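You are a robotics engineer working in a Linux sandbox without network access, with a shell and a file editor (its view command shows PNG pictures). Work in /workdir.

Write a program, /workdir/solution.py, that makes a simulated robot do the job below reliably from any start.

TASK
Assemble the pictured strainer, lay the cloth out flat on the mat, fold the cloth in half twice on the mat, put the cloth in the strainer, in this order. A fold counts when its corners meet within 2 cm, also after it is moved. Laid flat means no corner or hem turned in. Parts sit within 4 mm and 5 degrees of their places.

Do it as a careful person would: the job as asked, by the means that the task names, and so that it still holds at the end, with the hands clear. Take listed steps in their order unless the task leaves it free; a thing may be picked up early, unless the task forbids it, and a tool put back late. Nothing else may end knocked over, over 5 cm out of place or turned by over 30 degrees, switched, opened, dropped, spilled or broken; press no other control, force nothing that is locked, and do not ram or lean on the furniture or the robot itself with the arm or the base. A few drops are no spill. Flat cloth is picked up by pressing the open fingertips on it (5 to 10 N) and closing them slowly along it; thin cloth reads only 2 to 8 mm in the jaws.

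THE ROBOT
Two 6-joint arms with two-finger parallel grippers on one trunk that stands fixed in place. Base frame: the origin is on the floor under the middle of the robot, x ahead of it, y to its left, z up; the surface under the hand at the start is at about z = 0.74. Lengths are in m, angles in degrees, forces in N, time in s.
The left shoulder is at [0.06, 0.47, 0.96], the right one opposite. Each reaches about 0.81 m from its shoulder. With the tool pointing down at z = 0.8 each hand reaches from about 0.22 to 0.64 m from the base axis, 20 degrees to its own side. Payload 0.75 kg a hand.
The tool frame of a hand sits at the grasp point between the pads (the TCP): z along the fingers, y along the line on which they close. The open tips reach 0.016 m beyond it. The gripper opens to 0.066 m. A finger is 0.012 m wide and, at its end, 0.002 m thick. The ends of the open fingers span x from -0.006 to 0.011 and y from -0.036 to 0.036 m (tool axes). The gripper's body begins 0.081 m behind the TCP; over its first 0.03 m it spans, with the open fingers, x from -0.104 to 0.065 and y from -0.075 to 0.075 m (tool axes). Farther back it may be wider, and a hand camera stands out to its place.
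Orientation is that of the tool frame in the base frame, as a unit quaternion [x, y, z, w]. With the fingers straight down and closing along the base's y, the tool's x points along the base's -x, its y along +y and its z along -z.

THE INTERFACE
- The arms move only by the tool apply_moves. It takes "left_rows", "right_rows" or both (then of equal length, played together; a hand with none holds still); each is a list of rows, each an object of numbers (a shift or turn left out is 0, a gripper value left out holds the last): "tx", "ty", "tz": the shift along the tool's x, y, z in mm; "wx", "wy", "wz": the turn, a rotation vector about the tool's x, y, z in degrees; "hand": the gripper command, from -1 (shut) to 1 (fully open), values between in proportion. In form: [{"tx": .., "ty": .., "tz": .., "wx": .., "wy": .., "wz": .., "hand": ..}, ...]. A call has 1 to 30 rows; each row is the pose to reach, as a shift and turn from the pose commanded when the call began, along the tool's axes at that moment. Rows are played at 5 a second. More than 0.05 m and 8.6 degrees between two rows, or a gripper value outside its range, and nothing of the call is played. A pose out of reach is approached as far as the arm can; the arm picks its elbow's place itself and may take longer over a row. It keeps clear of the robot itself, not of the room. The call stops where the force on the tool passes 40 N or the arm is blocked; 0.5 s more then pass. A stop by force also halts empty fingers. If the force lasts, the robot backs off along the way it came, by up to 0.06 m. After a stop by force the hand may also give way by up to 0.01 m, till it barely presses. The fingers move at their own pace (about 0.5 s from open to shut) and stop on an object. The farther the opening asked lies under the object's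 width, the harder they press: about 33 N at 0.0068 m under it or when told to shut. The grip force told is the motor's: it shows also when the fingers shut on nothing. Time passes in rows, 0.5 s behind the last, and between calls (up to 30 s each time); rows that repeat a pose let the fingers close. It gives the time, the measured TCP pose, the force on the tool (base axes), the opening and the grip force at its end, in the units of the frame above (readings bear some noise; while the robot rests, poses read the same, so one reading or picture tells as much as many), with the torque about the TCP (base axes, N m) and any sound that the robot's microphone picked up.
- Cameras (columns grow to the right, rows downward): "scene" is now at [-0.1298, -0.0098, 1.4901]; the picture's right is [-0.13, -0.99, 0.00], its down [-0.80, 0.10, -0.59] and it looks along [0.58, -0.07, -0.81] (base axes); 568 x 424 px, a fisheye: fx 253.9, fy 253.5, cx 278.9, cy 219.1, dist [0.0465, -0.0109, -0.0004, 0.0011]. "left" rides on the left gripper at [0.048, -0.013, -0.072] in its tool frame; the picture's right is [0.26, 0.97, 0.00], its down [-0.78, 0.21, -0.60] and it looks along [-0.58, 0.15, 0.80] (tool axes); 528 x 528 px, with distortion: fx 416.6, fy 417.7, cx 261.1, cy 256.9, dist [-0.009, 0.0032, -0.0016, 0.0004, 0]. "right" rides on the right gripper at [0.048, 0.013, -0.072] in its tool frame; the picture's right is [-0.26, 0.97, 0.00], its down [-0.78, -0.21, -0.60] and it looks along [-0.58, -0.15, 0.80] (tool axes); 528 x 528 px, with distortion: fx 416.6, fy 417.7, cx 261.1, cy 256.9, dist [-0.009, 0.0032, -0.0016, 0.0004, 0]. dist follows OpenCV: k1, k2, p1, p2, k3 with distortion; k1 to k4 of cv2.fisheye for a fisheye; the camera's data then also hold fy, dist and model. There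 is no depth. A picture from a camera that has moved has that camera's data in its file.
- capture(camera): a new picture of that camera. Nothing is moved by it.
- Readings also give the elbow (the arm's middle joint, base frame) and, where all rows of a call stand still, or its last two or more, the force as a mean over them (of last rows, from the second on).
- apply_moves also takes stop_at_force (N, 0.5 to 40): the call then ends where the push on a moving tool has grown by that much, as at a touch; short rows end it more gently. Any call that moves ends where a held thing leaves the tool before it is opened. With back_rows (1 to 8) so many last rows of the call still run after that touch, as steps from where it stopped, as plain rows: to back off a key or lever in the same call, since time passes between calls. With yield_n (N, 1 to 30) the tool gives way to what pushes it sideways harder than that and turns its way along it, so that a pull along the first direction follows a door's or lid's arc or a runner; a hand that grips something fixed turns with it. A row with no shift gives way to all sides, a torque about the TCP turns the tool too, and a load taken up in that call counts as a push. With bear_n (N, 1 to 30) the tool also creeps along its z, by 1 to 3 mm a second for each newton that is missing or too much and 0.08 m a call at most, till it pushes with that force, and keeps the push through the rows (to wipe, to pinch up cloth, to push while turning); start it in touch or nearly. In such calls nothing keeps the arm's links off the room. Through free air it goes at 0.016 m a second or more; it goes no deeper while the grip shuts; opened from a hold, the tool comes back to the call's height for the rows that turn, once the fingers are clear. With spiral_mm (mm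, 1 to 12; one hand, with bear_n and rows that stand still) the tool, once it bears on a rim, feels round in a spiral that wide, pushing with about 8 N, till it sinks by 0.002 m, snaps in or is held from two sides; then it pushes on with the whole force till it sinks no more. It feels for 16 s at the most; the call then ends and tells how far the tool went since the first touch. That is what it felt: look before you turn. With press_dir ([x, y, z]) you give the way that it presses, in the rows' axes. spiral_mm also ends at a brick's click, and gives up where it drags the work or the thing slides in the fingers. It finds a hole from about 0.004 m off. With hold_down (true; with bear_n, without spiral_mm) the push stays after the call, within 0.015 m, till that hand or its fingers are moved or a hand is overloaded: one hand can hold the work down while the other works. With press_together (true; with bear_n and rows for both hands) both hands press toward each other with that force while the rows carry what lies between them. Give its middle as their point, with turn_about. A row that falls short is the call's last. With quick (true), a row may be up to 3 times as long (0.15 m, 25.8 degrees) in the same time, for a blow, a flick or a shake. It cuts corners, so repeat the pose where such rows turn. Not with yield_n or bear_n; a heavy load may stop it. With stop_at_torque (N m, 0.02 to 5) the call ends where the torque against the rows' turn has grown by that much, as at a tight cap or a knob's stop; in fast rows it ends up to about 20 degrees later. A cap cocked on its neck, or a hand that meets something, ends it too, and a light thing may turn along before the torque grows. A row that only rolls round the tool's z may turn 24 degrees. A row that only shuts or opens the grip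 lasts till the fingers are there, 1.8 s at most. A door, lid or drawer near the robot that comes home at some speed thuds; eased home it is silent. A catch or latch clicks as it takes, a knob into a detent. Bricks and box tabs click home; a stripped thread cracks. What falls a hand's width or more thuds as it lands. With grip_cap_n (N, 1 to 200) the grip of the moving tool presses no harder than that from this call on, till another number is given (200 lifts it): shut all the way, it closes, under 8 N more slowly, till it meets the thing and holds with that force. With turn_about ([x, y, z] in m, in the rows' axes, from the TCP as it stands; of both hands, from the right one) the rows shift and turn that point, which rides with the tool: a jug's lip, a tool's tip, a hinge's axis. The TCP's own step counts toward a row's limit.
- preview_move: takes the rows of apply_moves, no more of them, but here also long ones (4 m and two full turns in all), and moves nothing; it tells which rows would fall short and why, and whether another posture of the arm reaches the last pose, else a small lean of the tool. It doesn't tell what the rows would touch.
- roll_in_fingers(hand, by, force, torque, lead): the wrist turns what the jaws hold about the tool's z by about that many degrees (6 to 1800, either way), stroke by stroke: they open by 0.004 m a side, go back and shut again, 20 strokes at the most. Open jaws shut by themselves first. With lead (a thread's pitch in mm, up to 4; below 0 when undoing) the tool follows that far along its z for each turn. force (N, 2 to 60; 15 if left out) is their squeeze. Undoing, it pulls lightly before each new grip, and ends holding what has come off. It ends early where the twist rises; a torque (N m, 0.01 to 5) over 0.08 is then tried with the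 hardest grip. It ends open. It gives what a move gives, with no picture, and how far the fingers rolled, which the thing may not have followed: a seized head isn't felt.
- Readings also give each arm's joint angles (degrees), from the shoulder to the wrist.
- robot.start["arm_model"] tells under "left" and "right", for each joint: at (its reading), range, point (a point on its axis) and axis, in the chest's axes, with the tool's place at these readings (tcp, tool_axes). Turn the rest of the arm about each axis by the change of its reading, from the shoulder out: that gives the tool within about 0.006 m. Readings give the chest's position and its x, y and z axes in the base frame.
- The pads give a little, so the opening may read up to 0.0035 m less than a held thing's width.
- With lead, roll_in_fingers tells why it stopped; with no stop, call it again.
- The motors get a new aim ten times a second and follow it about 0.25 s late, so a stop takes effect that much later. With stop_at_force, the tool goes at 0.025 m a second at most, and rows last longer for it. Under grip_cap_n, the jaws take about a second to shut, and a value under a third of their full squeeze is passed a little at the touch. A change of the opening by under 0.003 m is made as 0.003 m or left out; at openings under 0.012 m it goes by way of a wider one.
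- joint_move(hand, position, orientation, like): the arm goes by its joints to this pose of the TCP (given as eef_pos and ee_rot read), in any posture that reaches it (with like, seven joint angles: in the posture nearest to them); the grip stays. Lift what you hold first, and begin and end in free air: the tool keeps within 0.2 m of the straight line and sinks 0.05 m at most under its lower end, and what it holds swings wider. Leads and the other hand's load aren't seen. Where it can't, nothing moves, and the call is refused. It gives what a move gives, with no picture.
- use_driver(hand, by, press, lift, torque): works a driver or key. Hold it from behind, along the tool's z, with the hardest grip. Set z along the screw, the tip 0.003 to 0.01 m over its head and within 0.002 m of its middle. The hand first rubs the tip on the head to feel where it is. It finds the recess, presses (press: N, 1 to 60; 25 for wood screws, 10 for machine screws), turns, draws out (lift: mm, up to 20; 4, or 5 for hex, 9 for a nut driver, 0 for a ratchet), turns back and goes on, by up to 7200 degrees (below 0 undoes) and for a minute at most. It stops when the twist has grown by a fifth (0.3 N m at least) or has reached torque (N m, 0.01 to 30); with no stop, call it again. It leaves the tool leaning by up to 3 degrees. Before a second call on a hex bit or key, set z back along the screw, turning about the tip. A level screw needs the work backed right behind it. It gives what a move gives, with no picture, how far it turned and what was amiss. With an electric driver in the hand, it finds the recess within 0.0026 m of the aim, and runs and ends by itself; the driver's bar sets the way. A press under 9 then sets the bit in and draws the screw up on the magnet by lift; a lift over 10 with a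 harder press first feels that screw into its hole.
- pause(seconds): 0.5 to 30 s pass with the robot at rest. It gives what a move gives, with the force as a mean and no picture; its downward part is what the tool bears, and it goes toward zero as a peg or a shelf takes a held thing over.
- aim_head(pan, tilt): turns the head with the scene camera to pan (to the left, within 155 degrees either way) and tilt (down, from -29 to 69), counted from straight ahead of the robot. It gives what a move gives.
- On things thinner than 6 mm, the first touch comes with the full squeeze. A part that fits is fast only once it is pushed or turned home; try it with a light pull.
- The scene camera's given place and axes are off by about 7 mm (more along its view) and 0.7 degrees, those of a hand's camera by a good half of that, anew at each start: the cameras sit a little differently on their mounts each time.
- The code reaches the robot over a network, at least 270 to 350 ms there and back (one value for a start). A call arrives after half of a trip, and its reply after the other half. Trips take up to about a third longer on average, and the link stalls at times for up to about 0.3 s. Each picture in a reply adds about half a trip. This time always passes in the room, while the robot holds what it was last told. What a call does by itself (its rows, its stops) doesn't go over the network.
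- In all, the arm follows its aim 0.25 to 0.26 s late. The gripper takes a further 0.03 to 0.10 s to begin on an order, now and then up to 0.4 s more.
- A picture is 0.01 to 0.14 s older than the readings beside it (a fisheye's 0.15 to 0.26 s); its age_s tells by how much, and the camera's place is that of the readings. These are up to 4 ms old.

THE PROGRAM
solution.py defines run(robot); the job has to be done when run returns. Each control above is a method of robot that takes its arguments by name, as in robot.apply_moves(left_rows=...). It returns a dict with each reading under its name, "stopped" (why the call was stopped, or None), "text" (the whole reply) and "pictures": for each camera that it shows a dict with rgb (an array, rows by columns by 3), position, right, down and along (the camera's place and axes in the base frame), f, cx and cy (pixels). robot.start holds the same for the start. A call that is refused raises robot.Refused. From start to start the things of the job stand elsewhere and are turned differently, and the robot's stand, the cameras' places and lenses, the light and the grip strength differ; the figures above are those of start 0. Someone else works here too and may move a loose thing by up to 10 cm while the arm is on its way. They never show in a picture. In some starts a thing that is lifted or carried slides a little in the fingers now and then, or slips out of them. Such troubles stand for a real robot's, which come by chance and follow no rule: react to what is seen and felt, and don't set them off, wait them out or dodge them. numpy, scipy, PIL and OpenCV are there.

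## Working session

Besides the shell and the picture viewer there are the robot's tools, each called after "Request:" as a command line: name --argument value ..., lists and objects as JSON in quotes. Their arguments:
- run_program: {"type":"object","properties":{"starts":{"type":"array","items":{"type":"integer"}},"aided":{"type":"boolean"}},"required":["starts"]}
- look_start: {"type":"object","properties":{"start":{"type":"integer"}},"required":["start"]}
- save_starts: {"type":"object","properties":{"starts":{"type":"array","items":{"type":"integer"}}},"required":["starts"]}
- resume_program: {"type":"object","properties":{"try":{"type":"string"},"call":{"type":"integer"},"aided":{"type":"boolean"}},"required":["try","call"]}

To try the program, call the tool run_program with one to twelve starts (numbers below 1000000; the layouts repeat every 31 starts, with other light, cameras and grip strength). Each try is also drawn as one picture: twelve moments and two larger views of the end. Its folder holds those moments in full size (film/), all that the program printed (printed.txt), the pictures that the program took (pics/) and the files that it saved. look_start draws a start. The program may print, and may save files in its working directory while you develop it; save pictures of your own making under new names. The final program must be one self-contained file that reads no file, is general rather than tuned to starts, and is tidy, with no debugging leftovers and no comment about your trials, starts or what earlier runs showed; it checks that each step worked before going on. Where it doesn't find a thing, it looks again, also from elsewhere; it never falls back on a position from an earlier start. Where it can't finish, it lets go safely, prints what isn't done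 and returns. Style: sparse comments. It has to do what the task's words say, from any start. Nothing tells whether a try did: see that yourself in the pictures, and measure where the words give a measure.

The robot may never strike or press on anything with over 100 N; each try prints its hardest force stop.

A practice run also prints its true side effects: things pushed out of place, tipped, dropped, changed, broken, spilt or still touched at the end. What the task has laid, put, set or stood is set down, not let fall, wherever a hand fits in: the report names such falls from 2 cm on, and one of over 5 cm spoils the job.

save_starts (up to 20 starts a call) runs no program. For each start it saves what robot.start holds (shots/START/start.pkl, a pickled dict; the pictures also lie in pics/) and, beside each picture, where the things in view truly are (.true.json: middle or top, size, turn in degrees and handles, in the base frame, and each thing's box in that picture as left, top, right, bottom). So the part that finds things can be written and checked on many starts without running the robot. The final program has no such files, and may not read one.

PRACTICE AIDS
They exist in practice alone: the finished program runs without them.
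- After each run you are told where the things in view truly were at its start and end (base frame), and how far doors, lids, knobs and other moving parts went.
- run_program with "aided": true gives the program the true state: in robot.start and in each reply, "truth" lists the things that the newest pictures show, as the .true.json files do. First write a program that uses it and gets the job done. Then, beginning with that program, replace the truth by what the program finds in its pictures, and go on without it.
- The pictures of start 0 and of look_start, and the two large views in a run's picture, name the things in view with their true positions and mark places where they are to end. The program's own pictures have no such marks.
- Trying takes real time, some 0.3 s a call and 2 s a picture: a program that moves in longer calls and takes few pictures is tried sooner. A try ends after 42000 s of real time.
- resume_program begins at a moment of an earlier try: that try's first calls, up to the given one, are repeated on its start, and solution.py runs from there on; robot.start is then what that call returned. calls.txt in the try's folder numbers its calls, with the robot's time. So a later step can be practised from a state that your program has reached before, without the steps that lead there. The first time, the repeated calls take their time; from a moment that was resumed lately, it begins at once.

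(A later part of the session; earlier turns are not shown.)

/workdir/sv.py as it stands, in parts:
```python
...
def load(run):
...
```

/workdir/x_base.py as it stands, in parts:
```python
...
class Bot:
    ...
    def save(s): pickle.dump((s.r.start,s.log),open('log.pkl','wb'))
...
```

View /tmp/ends.png

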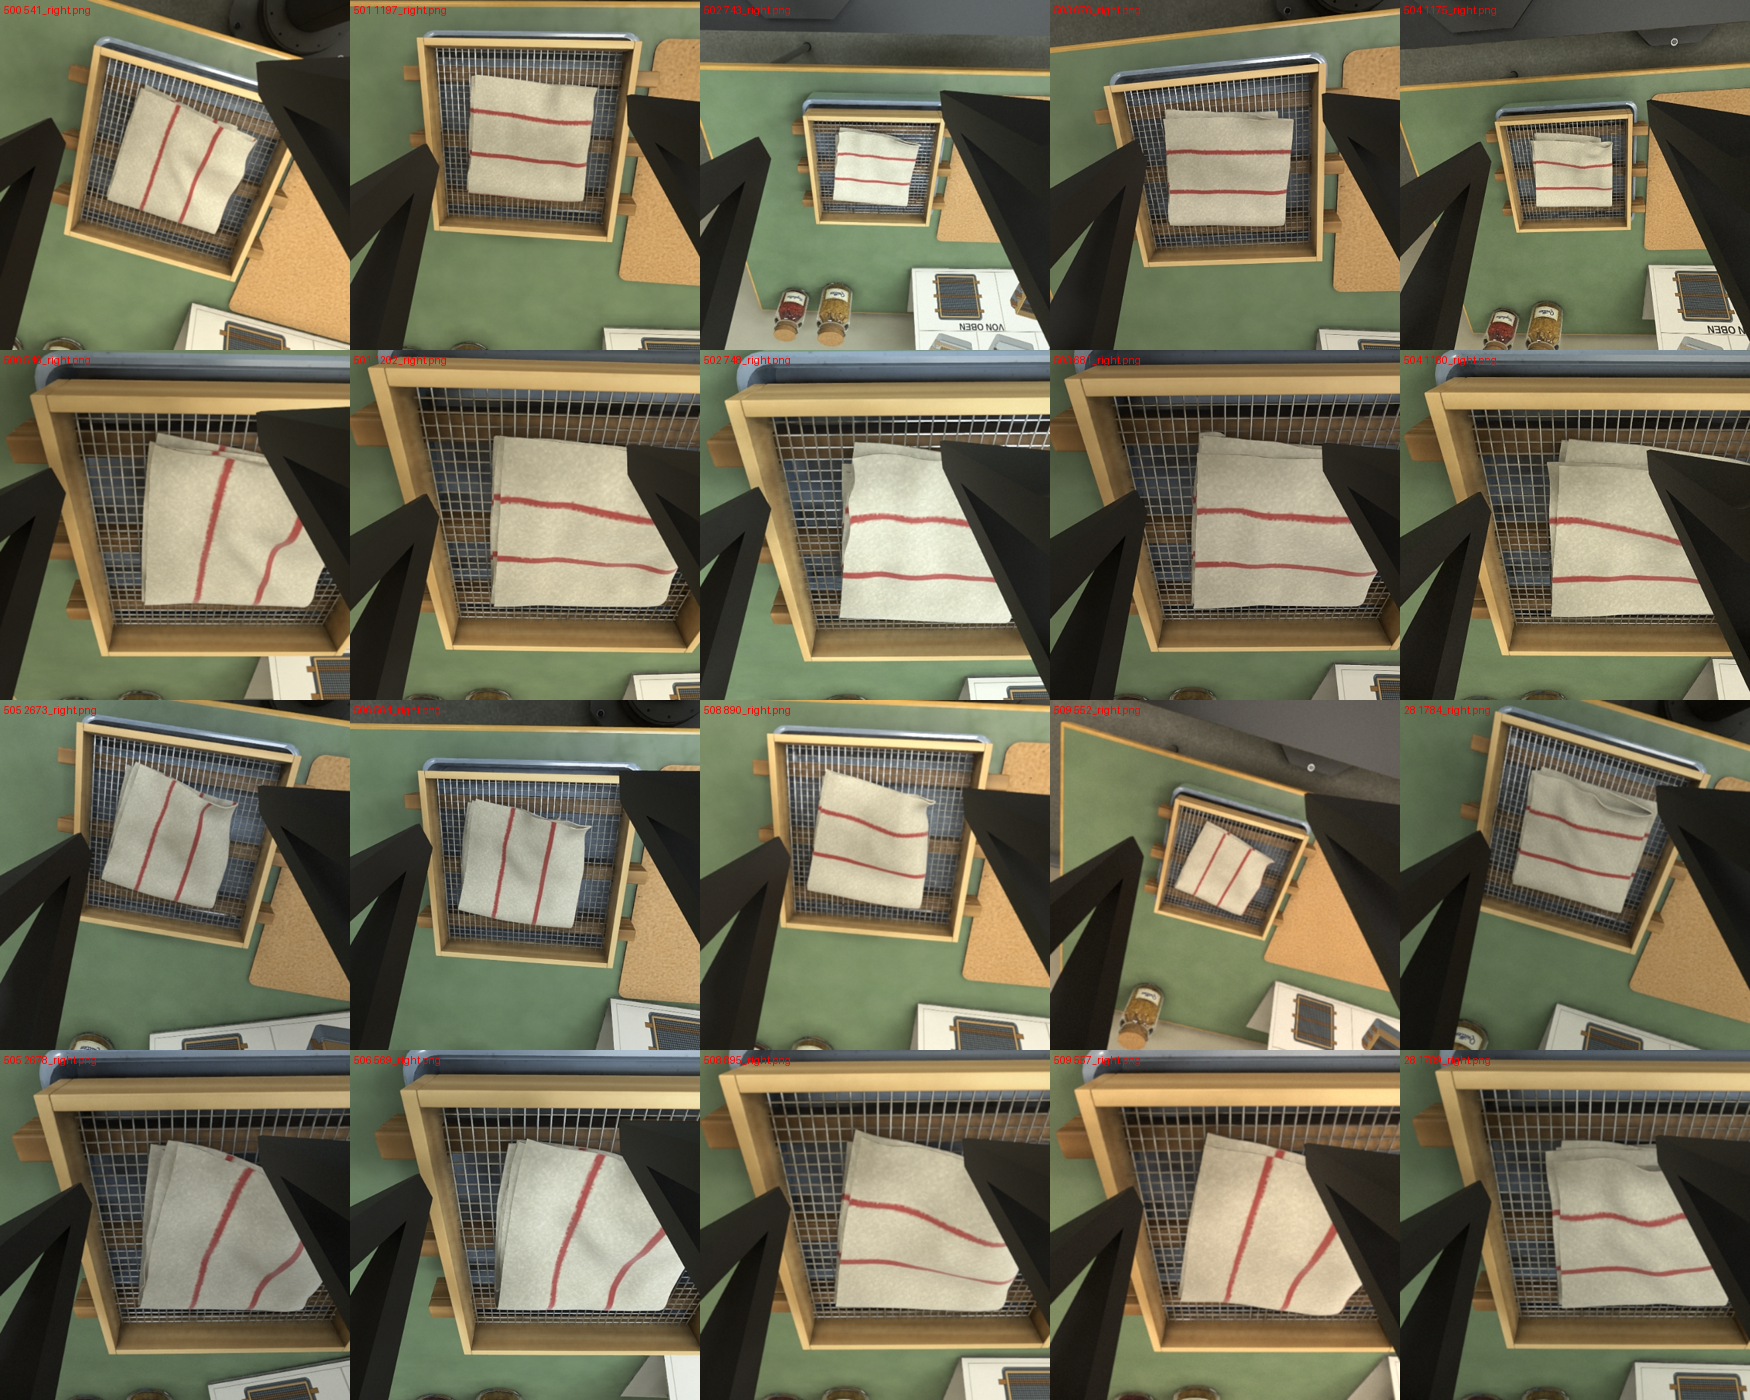

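```bash
cd /workdir && ls runs/081_start500/pics | tail -3; python3 - <<'E'
import glob,re,json,os
import numpy as np, cv2
from PIL import Image, ImageDraw
S=[500,501,502,503,504,505,506,508,509,28]
W=Image.new('RGB',(1750,1400))
def area(f):
    j=json.load(open(f[:-4]+'.json'))
    im=cv2.imread(f)[::4,::4].astype(float)
    b,g,r=im[...,0],im[...,1],im[...,2]
    m=((b/np.maximum(r,1)>0.66)&(r>=g-2)&(r>105))|((r>g*1.6)&(b>g*0.8)&(r>80))
    m=cv2.morphologyEx(m.astype('uint8'),cv2.MORPH_CLOSE,np.ones((3,3)))
    m=cv2.morphologyEx(m,cv2.MORPH_OPEN,np.ones((5,5)))
    n,l,st,_=cv2.connectedComponentsWithStats(m)
    if n<2: return 0
    k=1+st[1:,4].argmax(); c=max(cv2.findContours((l==k).astype('uint8'),cv2.RETR_EXTERNAL,cv2.CHAIN_APPROX_NONE)[0],key=len)[:,0]*4.
    f_=j.get('f',j.get('fx'))
    d=np.outer((c[:,0]-j['cx'])/f_,j['right'])+np.outer((c[:,1]-j['cy'])/f_,j['down'])+j['along']
    if d[:,2].max()>-0.2 or j['position'][2]<1.0: return 0
    p=j['position']+d*((0.745-j['position'][2])/d[:,2])[:,None]
    if abs(p[:,0].mean()-0.45)>0.1: return 0
    return cv2.contourArea(p[:,:2].astype('float32'))
for i,s in enumerate(S):
    fs=sorted([f for f in glob.glob(f'runs/081_start{s}/pics/*.png') if 'scene' not in f],key=lambda f:int(re.findall(r'(\d+)_\w+\.png',f)[0]))
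    hit=[f for f in fs[-60:] if area(f)>0.056][-2:]
    print(s,[(f.split('/')[-1],round(area(f),4)) for f in hit])
    for j,f in enumerate(hit):
        im=Image.open(f).convert('RGB'); im.thumbnail((350,350)); ImageDraw.Draw(im).text((4,4),f'{s} '+f.split('/')[-1],fill=(255,0,0))
        W.paste(im,(i%5*350,(i//5*2+j)*350))
W.save('/tmp/flats.png')
E
```

```text
543_right.png
546_right.json
546_right.png
500 [('350_left.png', 0.0681), ('351_right.png', 0.0697)]
501 [('1007_left.png', 0.073), ('1008_right.png', 0.0765)]
502 [('499_left.png', 0.0649), ('500_right.png', 0.0689)]
503 [('453_left.png', 0.0783), ('454_right.png', 0.0696)]
504 [('943_left.png', 0.0647), ('944_right.png', 0.0674)]
505 [('2485_left.png', 0.0708), ('2486_right.png', 0.0661)]
506 [('318_right.png', 0.0608), ('343_left.png', 0.0649)]
508 [('680_left.png', 0.0739), ('681_right.png', 0.0634)]
509 [('351_left.png', 0.0675), ('352_right.png', 0.0674)]
28 [('1563_left.png', 0.0727), ('1564_right.png', 0.0708)]
```

View /tmp/flats.png

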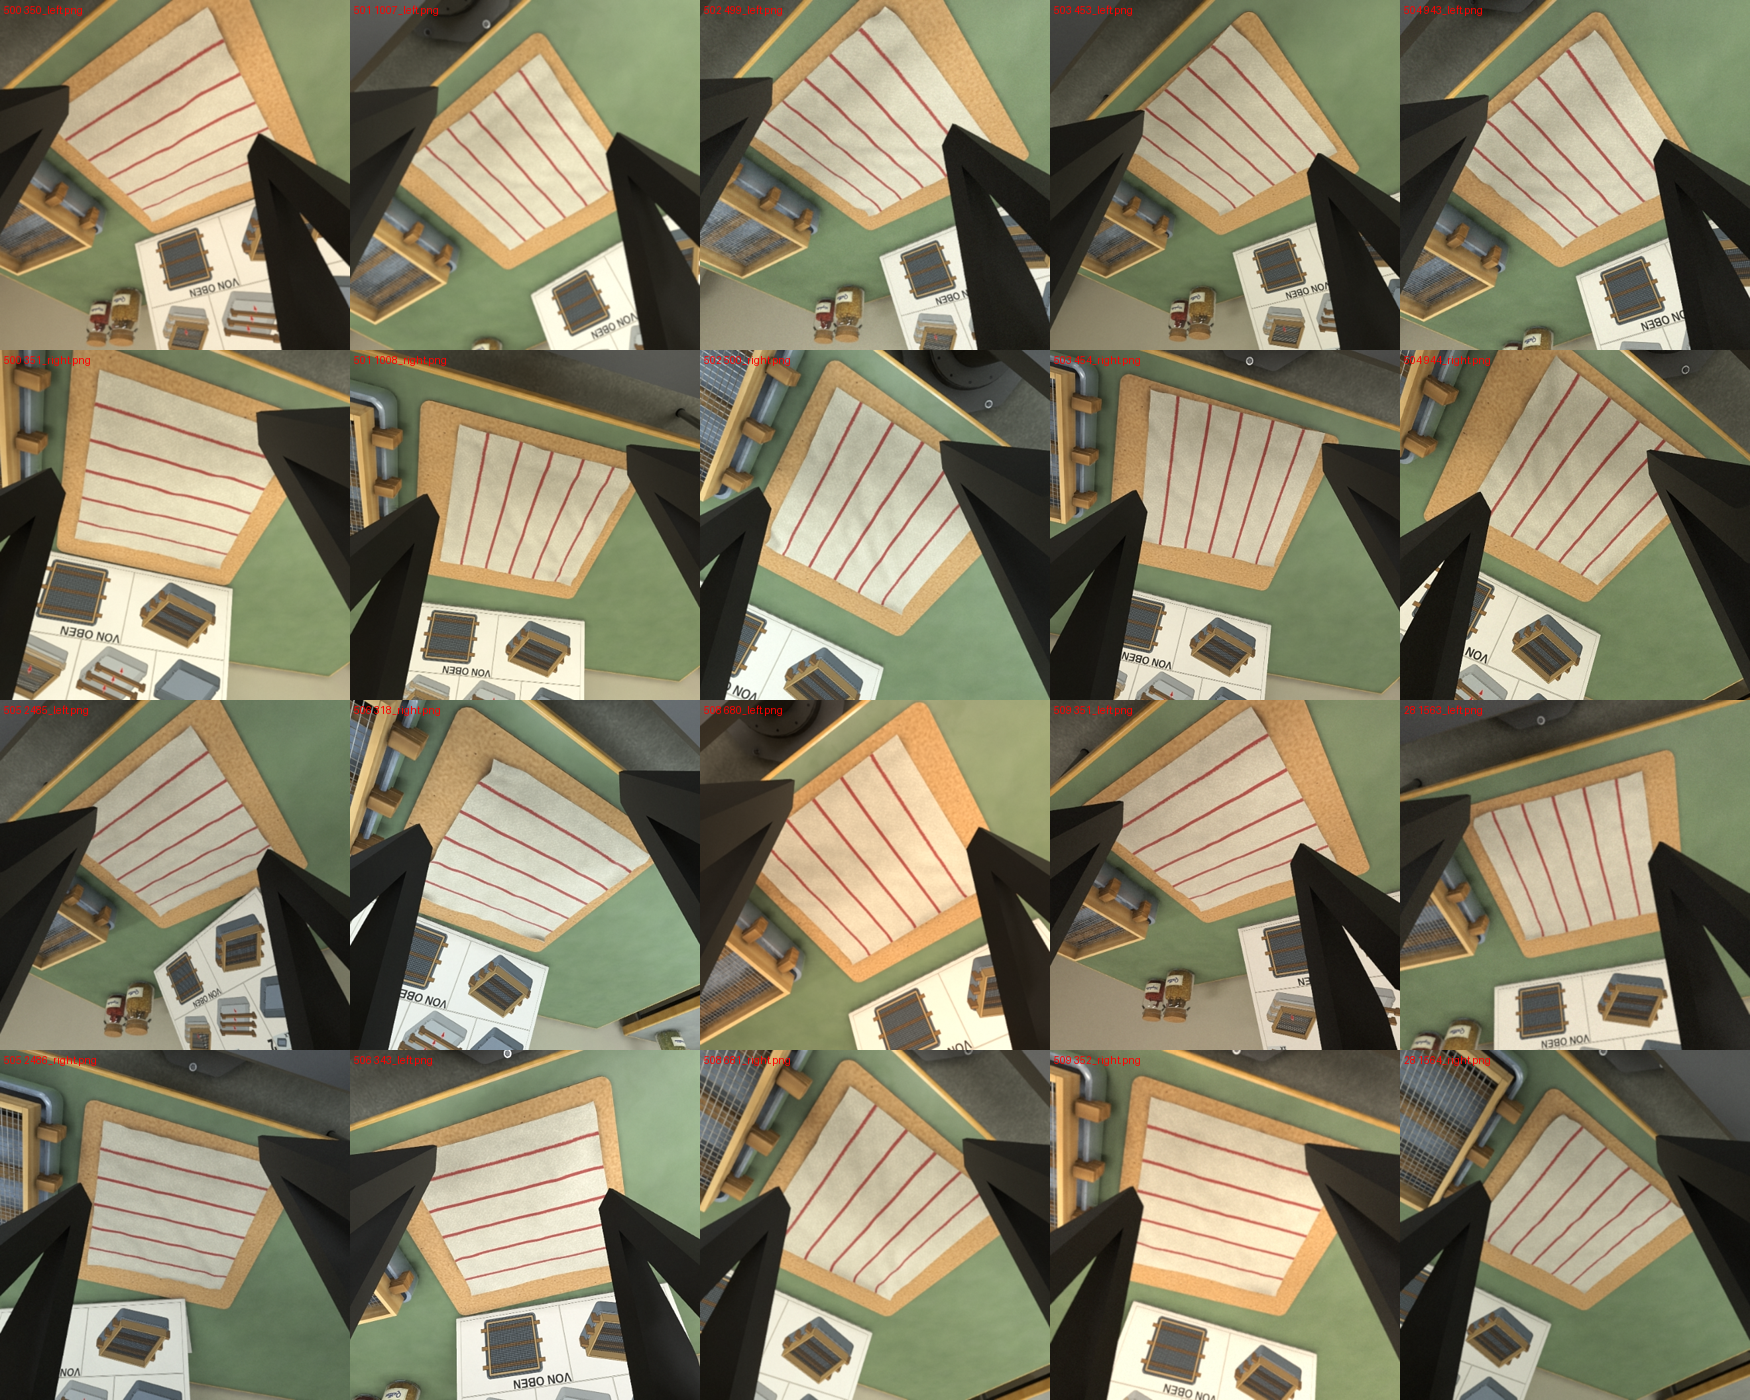

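```bash
cd /workdir && grep -hv "s [a-z_]*$" runs/081_start*/calls.txt | head; cmp solution.py runs/081_start505/solution.py && echo same_as_run; grep -n "#" solution.py | grep -iv "# ----" | grep -i "start\|trial\|run \|tried\|debug\|todo" ; grep -n "print(\|open(\|truth\|^import\|^from" solution.py; python3 - <<'E'
import glob,re
from PIL import Image, ImageDraw
key=lambda f:int(re.findall(r'(\d+)_\w+\.png',f)[0])
fs=sorted(glob.glob('runs/081_start505/pics/*.png'),key=key)
fs=[f for f in fs if key(f)>200]
fs=[f for i,f in enumerate(fs) if i%2==0]
W=Image.new('RGB',(1920,128*((len(fs)+14)//15)))
for i,f in enumerate(fs):
    im=Image.open(f).convert('RGB'); im.thumbnail((128,128)); ImageDraw.Draw(im).text((2,2),str(key(f)),fill=(255,0,0)); W.paste(im,(i%15*128,i//15*128))
W.save('/tmp/m505.png')
fs=[f for f in sorted(glob.glob('runs/081_start507/pics/*.png'),key=key) if 170<key(f)<270][-12:]
W=Image.new('RGB',(1600,1200))
for i,f in enumerate(fs):
    im=Image.open(f).convert('RGB'); im.thumbnail((400,400)); ImageDraw.Draw(im).text((4,4),f.split('/')[-1],fill=(255,0,0)); W.paste(im,(i%4*400,i//4*400))
W.save('/tmp/m507b.png')
E
```

```text
same_as_run
894:# Each part's origin is in the middle of its underside. Rails and notches run along y.
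2:import collections
3:import contextlib
4:import functools
5:import itertools
7:import cv2
8:import numpy as np
9:from scipy.ndimage import map_coordinates, maximum_filter1d, uniform_filter1d
10:from scipy.spatial.transform import Rotation
2848:        print(f'Stopped because {trouble}. Not done: {", ".join(STEPS[len(done):])}.')
```

View /tmp/m505.png

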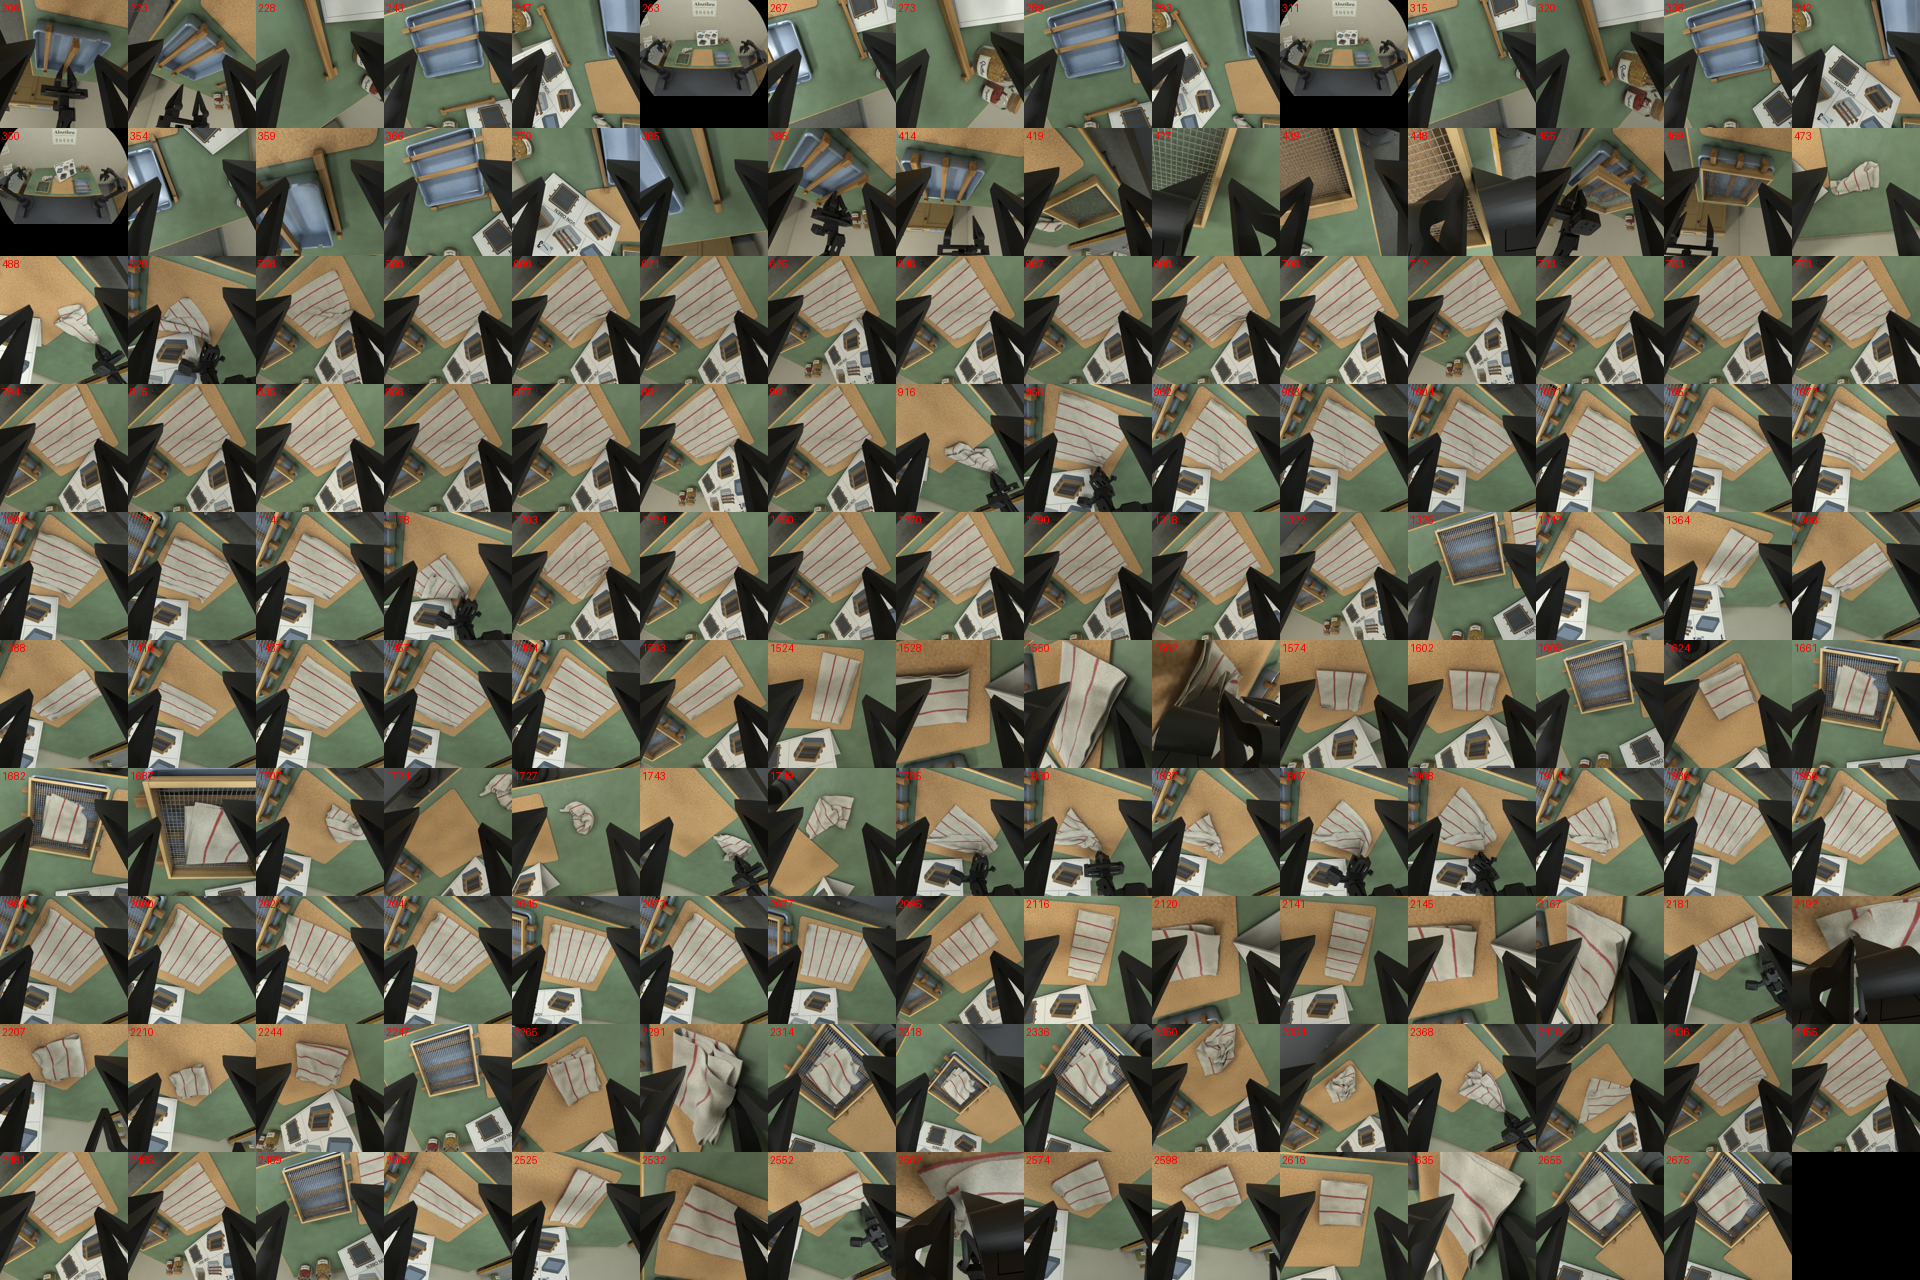

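View /tmp/m507b.png

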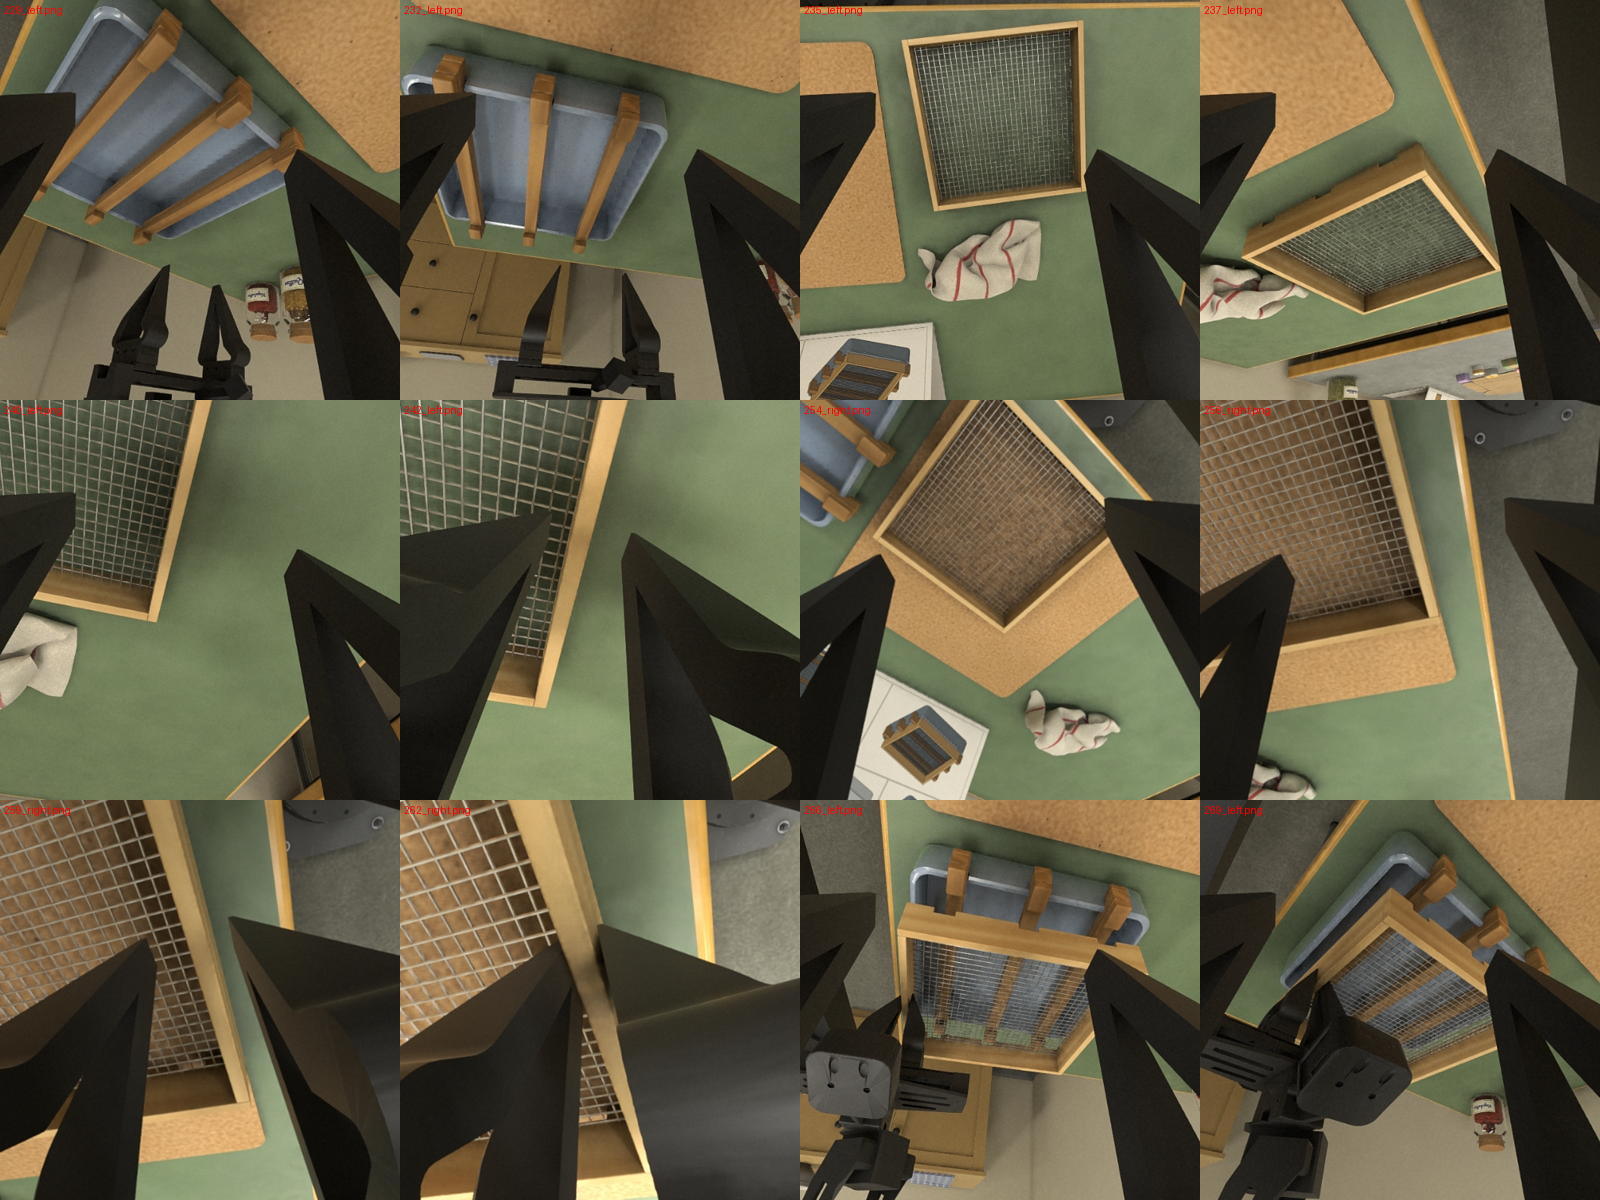

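```bash
cd /workdir && python3 - <<'E'
import glob,re
from PIL import Image, ImageDraw
key=lambda f:int(re.findall(r'(\d+)_\w+\.png',f)[0])
def sheet(fs,name,n=5,w=360):
    W=Image.new('RGB',(n*w,w*((len(fs)+n-1)//n)))
    for i,f in enumerate(fs):
        im=Image.open(f).convert('RGB')
        if 'scene' in f or 'film' in f: im=im.crop((im.width*0.25,im.height*0.2,im.width*0.8,im.height*0.8)).resize((w,int(w*0.82)))
        im.thumbnail((w,w)); ImageDraw.Draw(im).text((4,4),f.split('/')[1][9:]+' '+f.split('/')[-1],fill=(255,0,0)); W.paste(im,(i%n*w,i//n*w))
    W.save(name)
sheet([f for f in sorted(glob.glob('runs/081_start505/pics/*.png'),key=key) if 305<key(f)<362][:15],'/tmp/a.png')
sheet([f for f in sorted(glob.glob('runs/081_start507/pics/*.png'),key=key) if 269<key(f)][:20],'/tmp/b.png')
sheet([sorted(glob.glob(f'runs/081_start{s}/film/*.png'))[k] for r in ([500,501,502,503,504,505],[506,507,508,509,28,29]) for k in (1,-1) for s in r],'/tmp/c.png',6,300)
E
```

```text
(no output)
```

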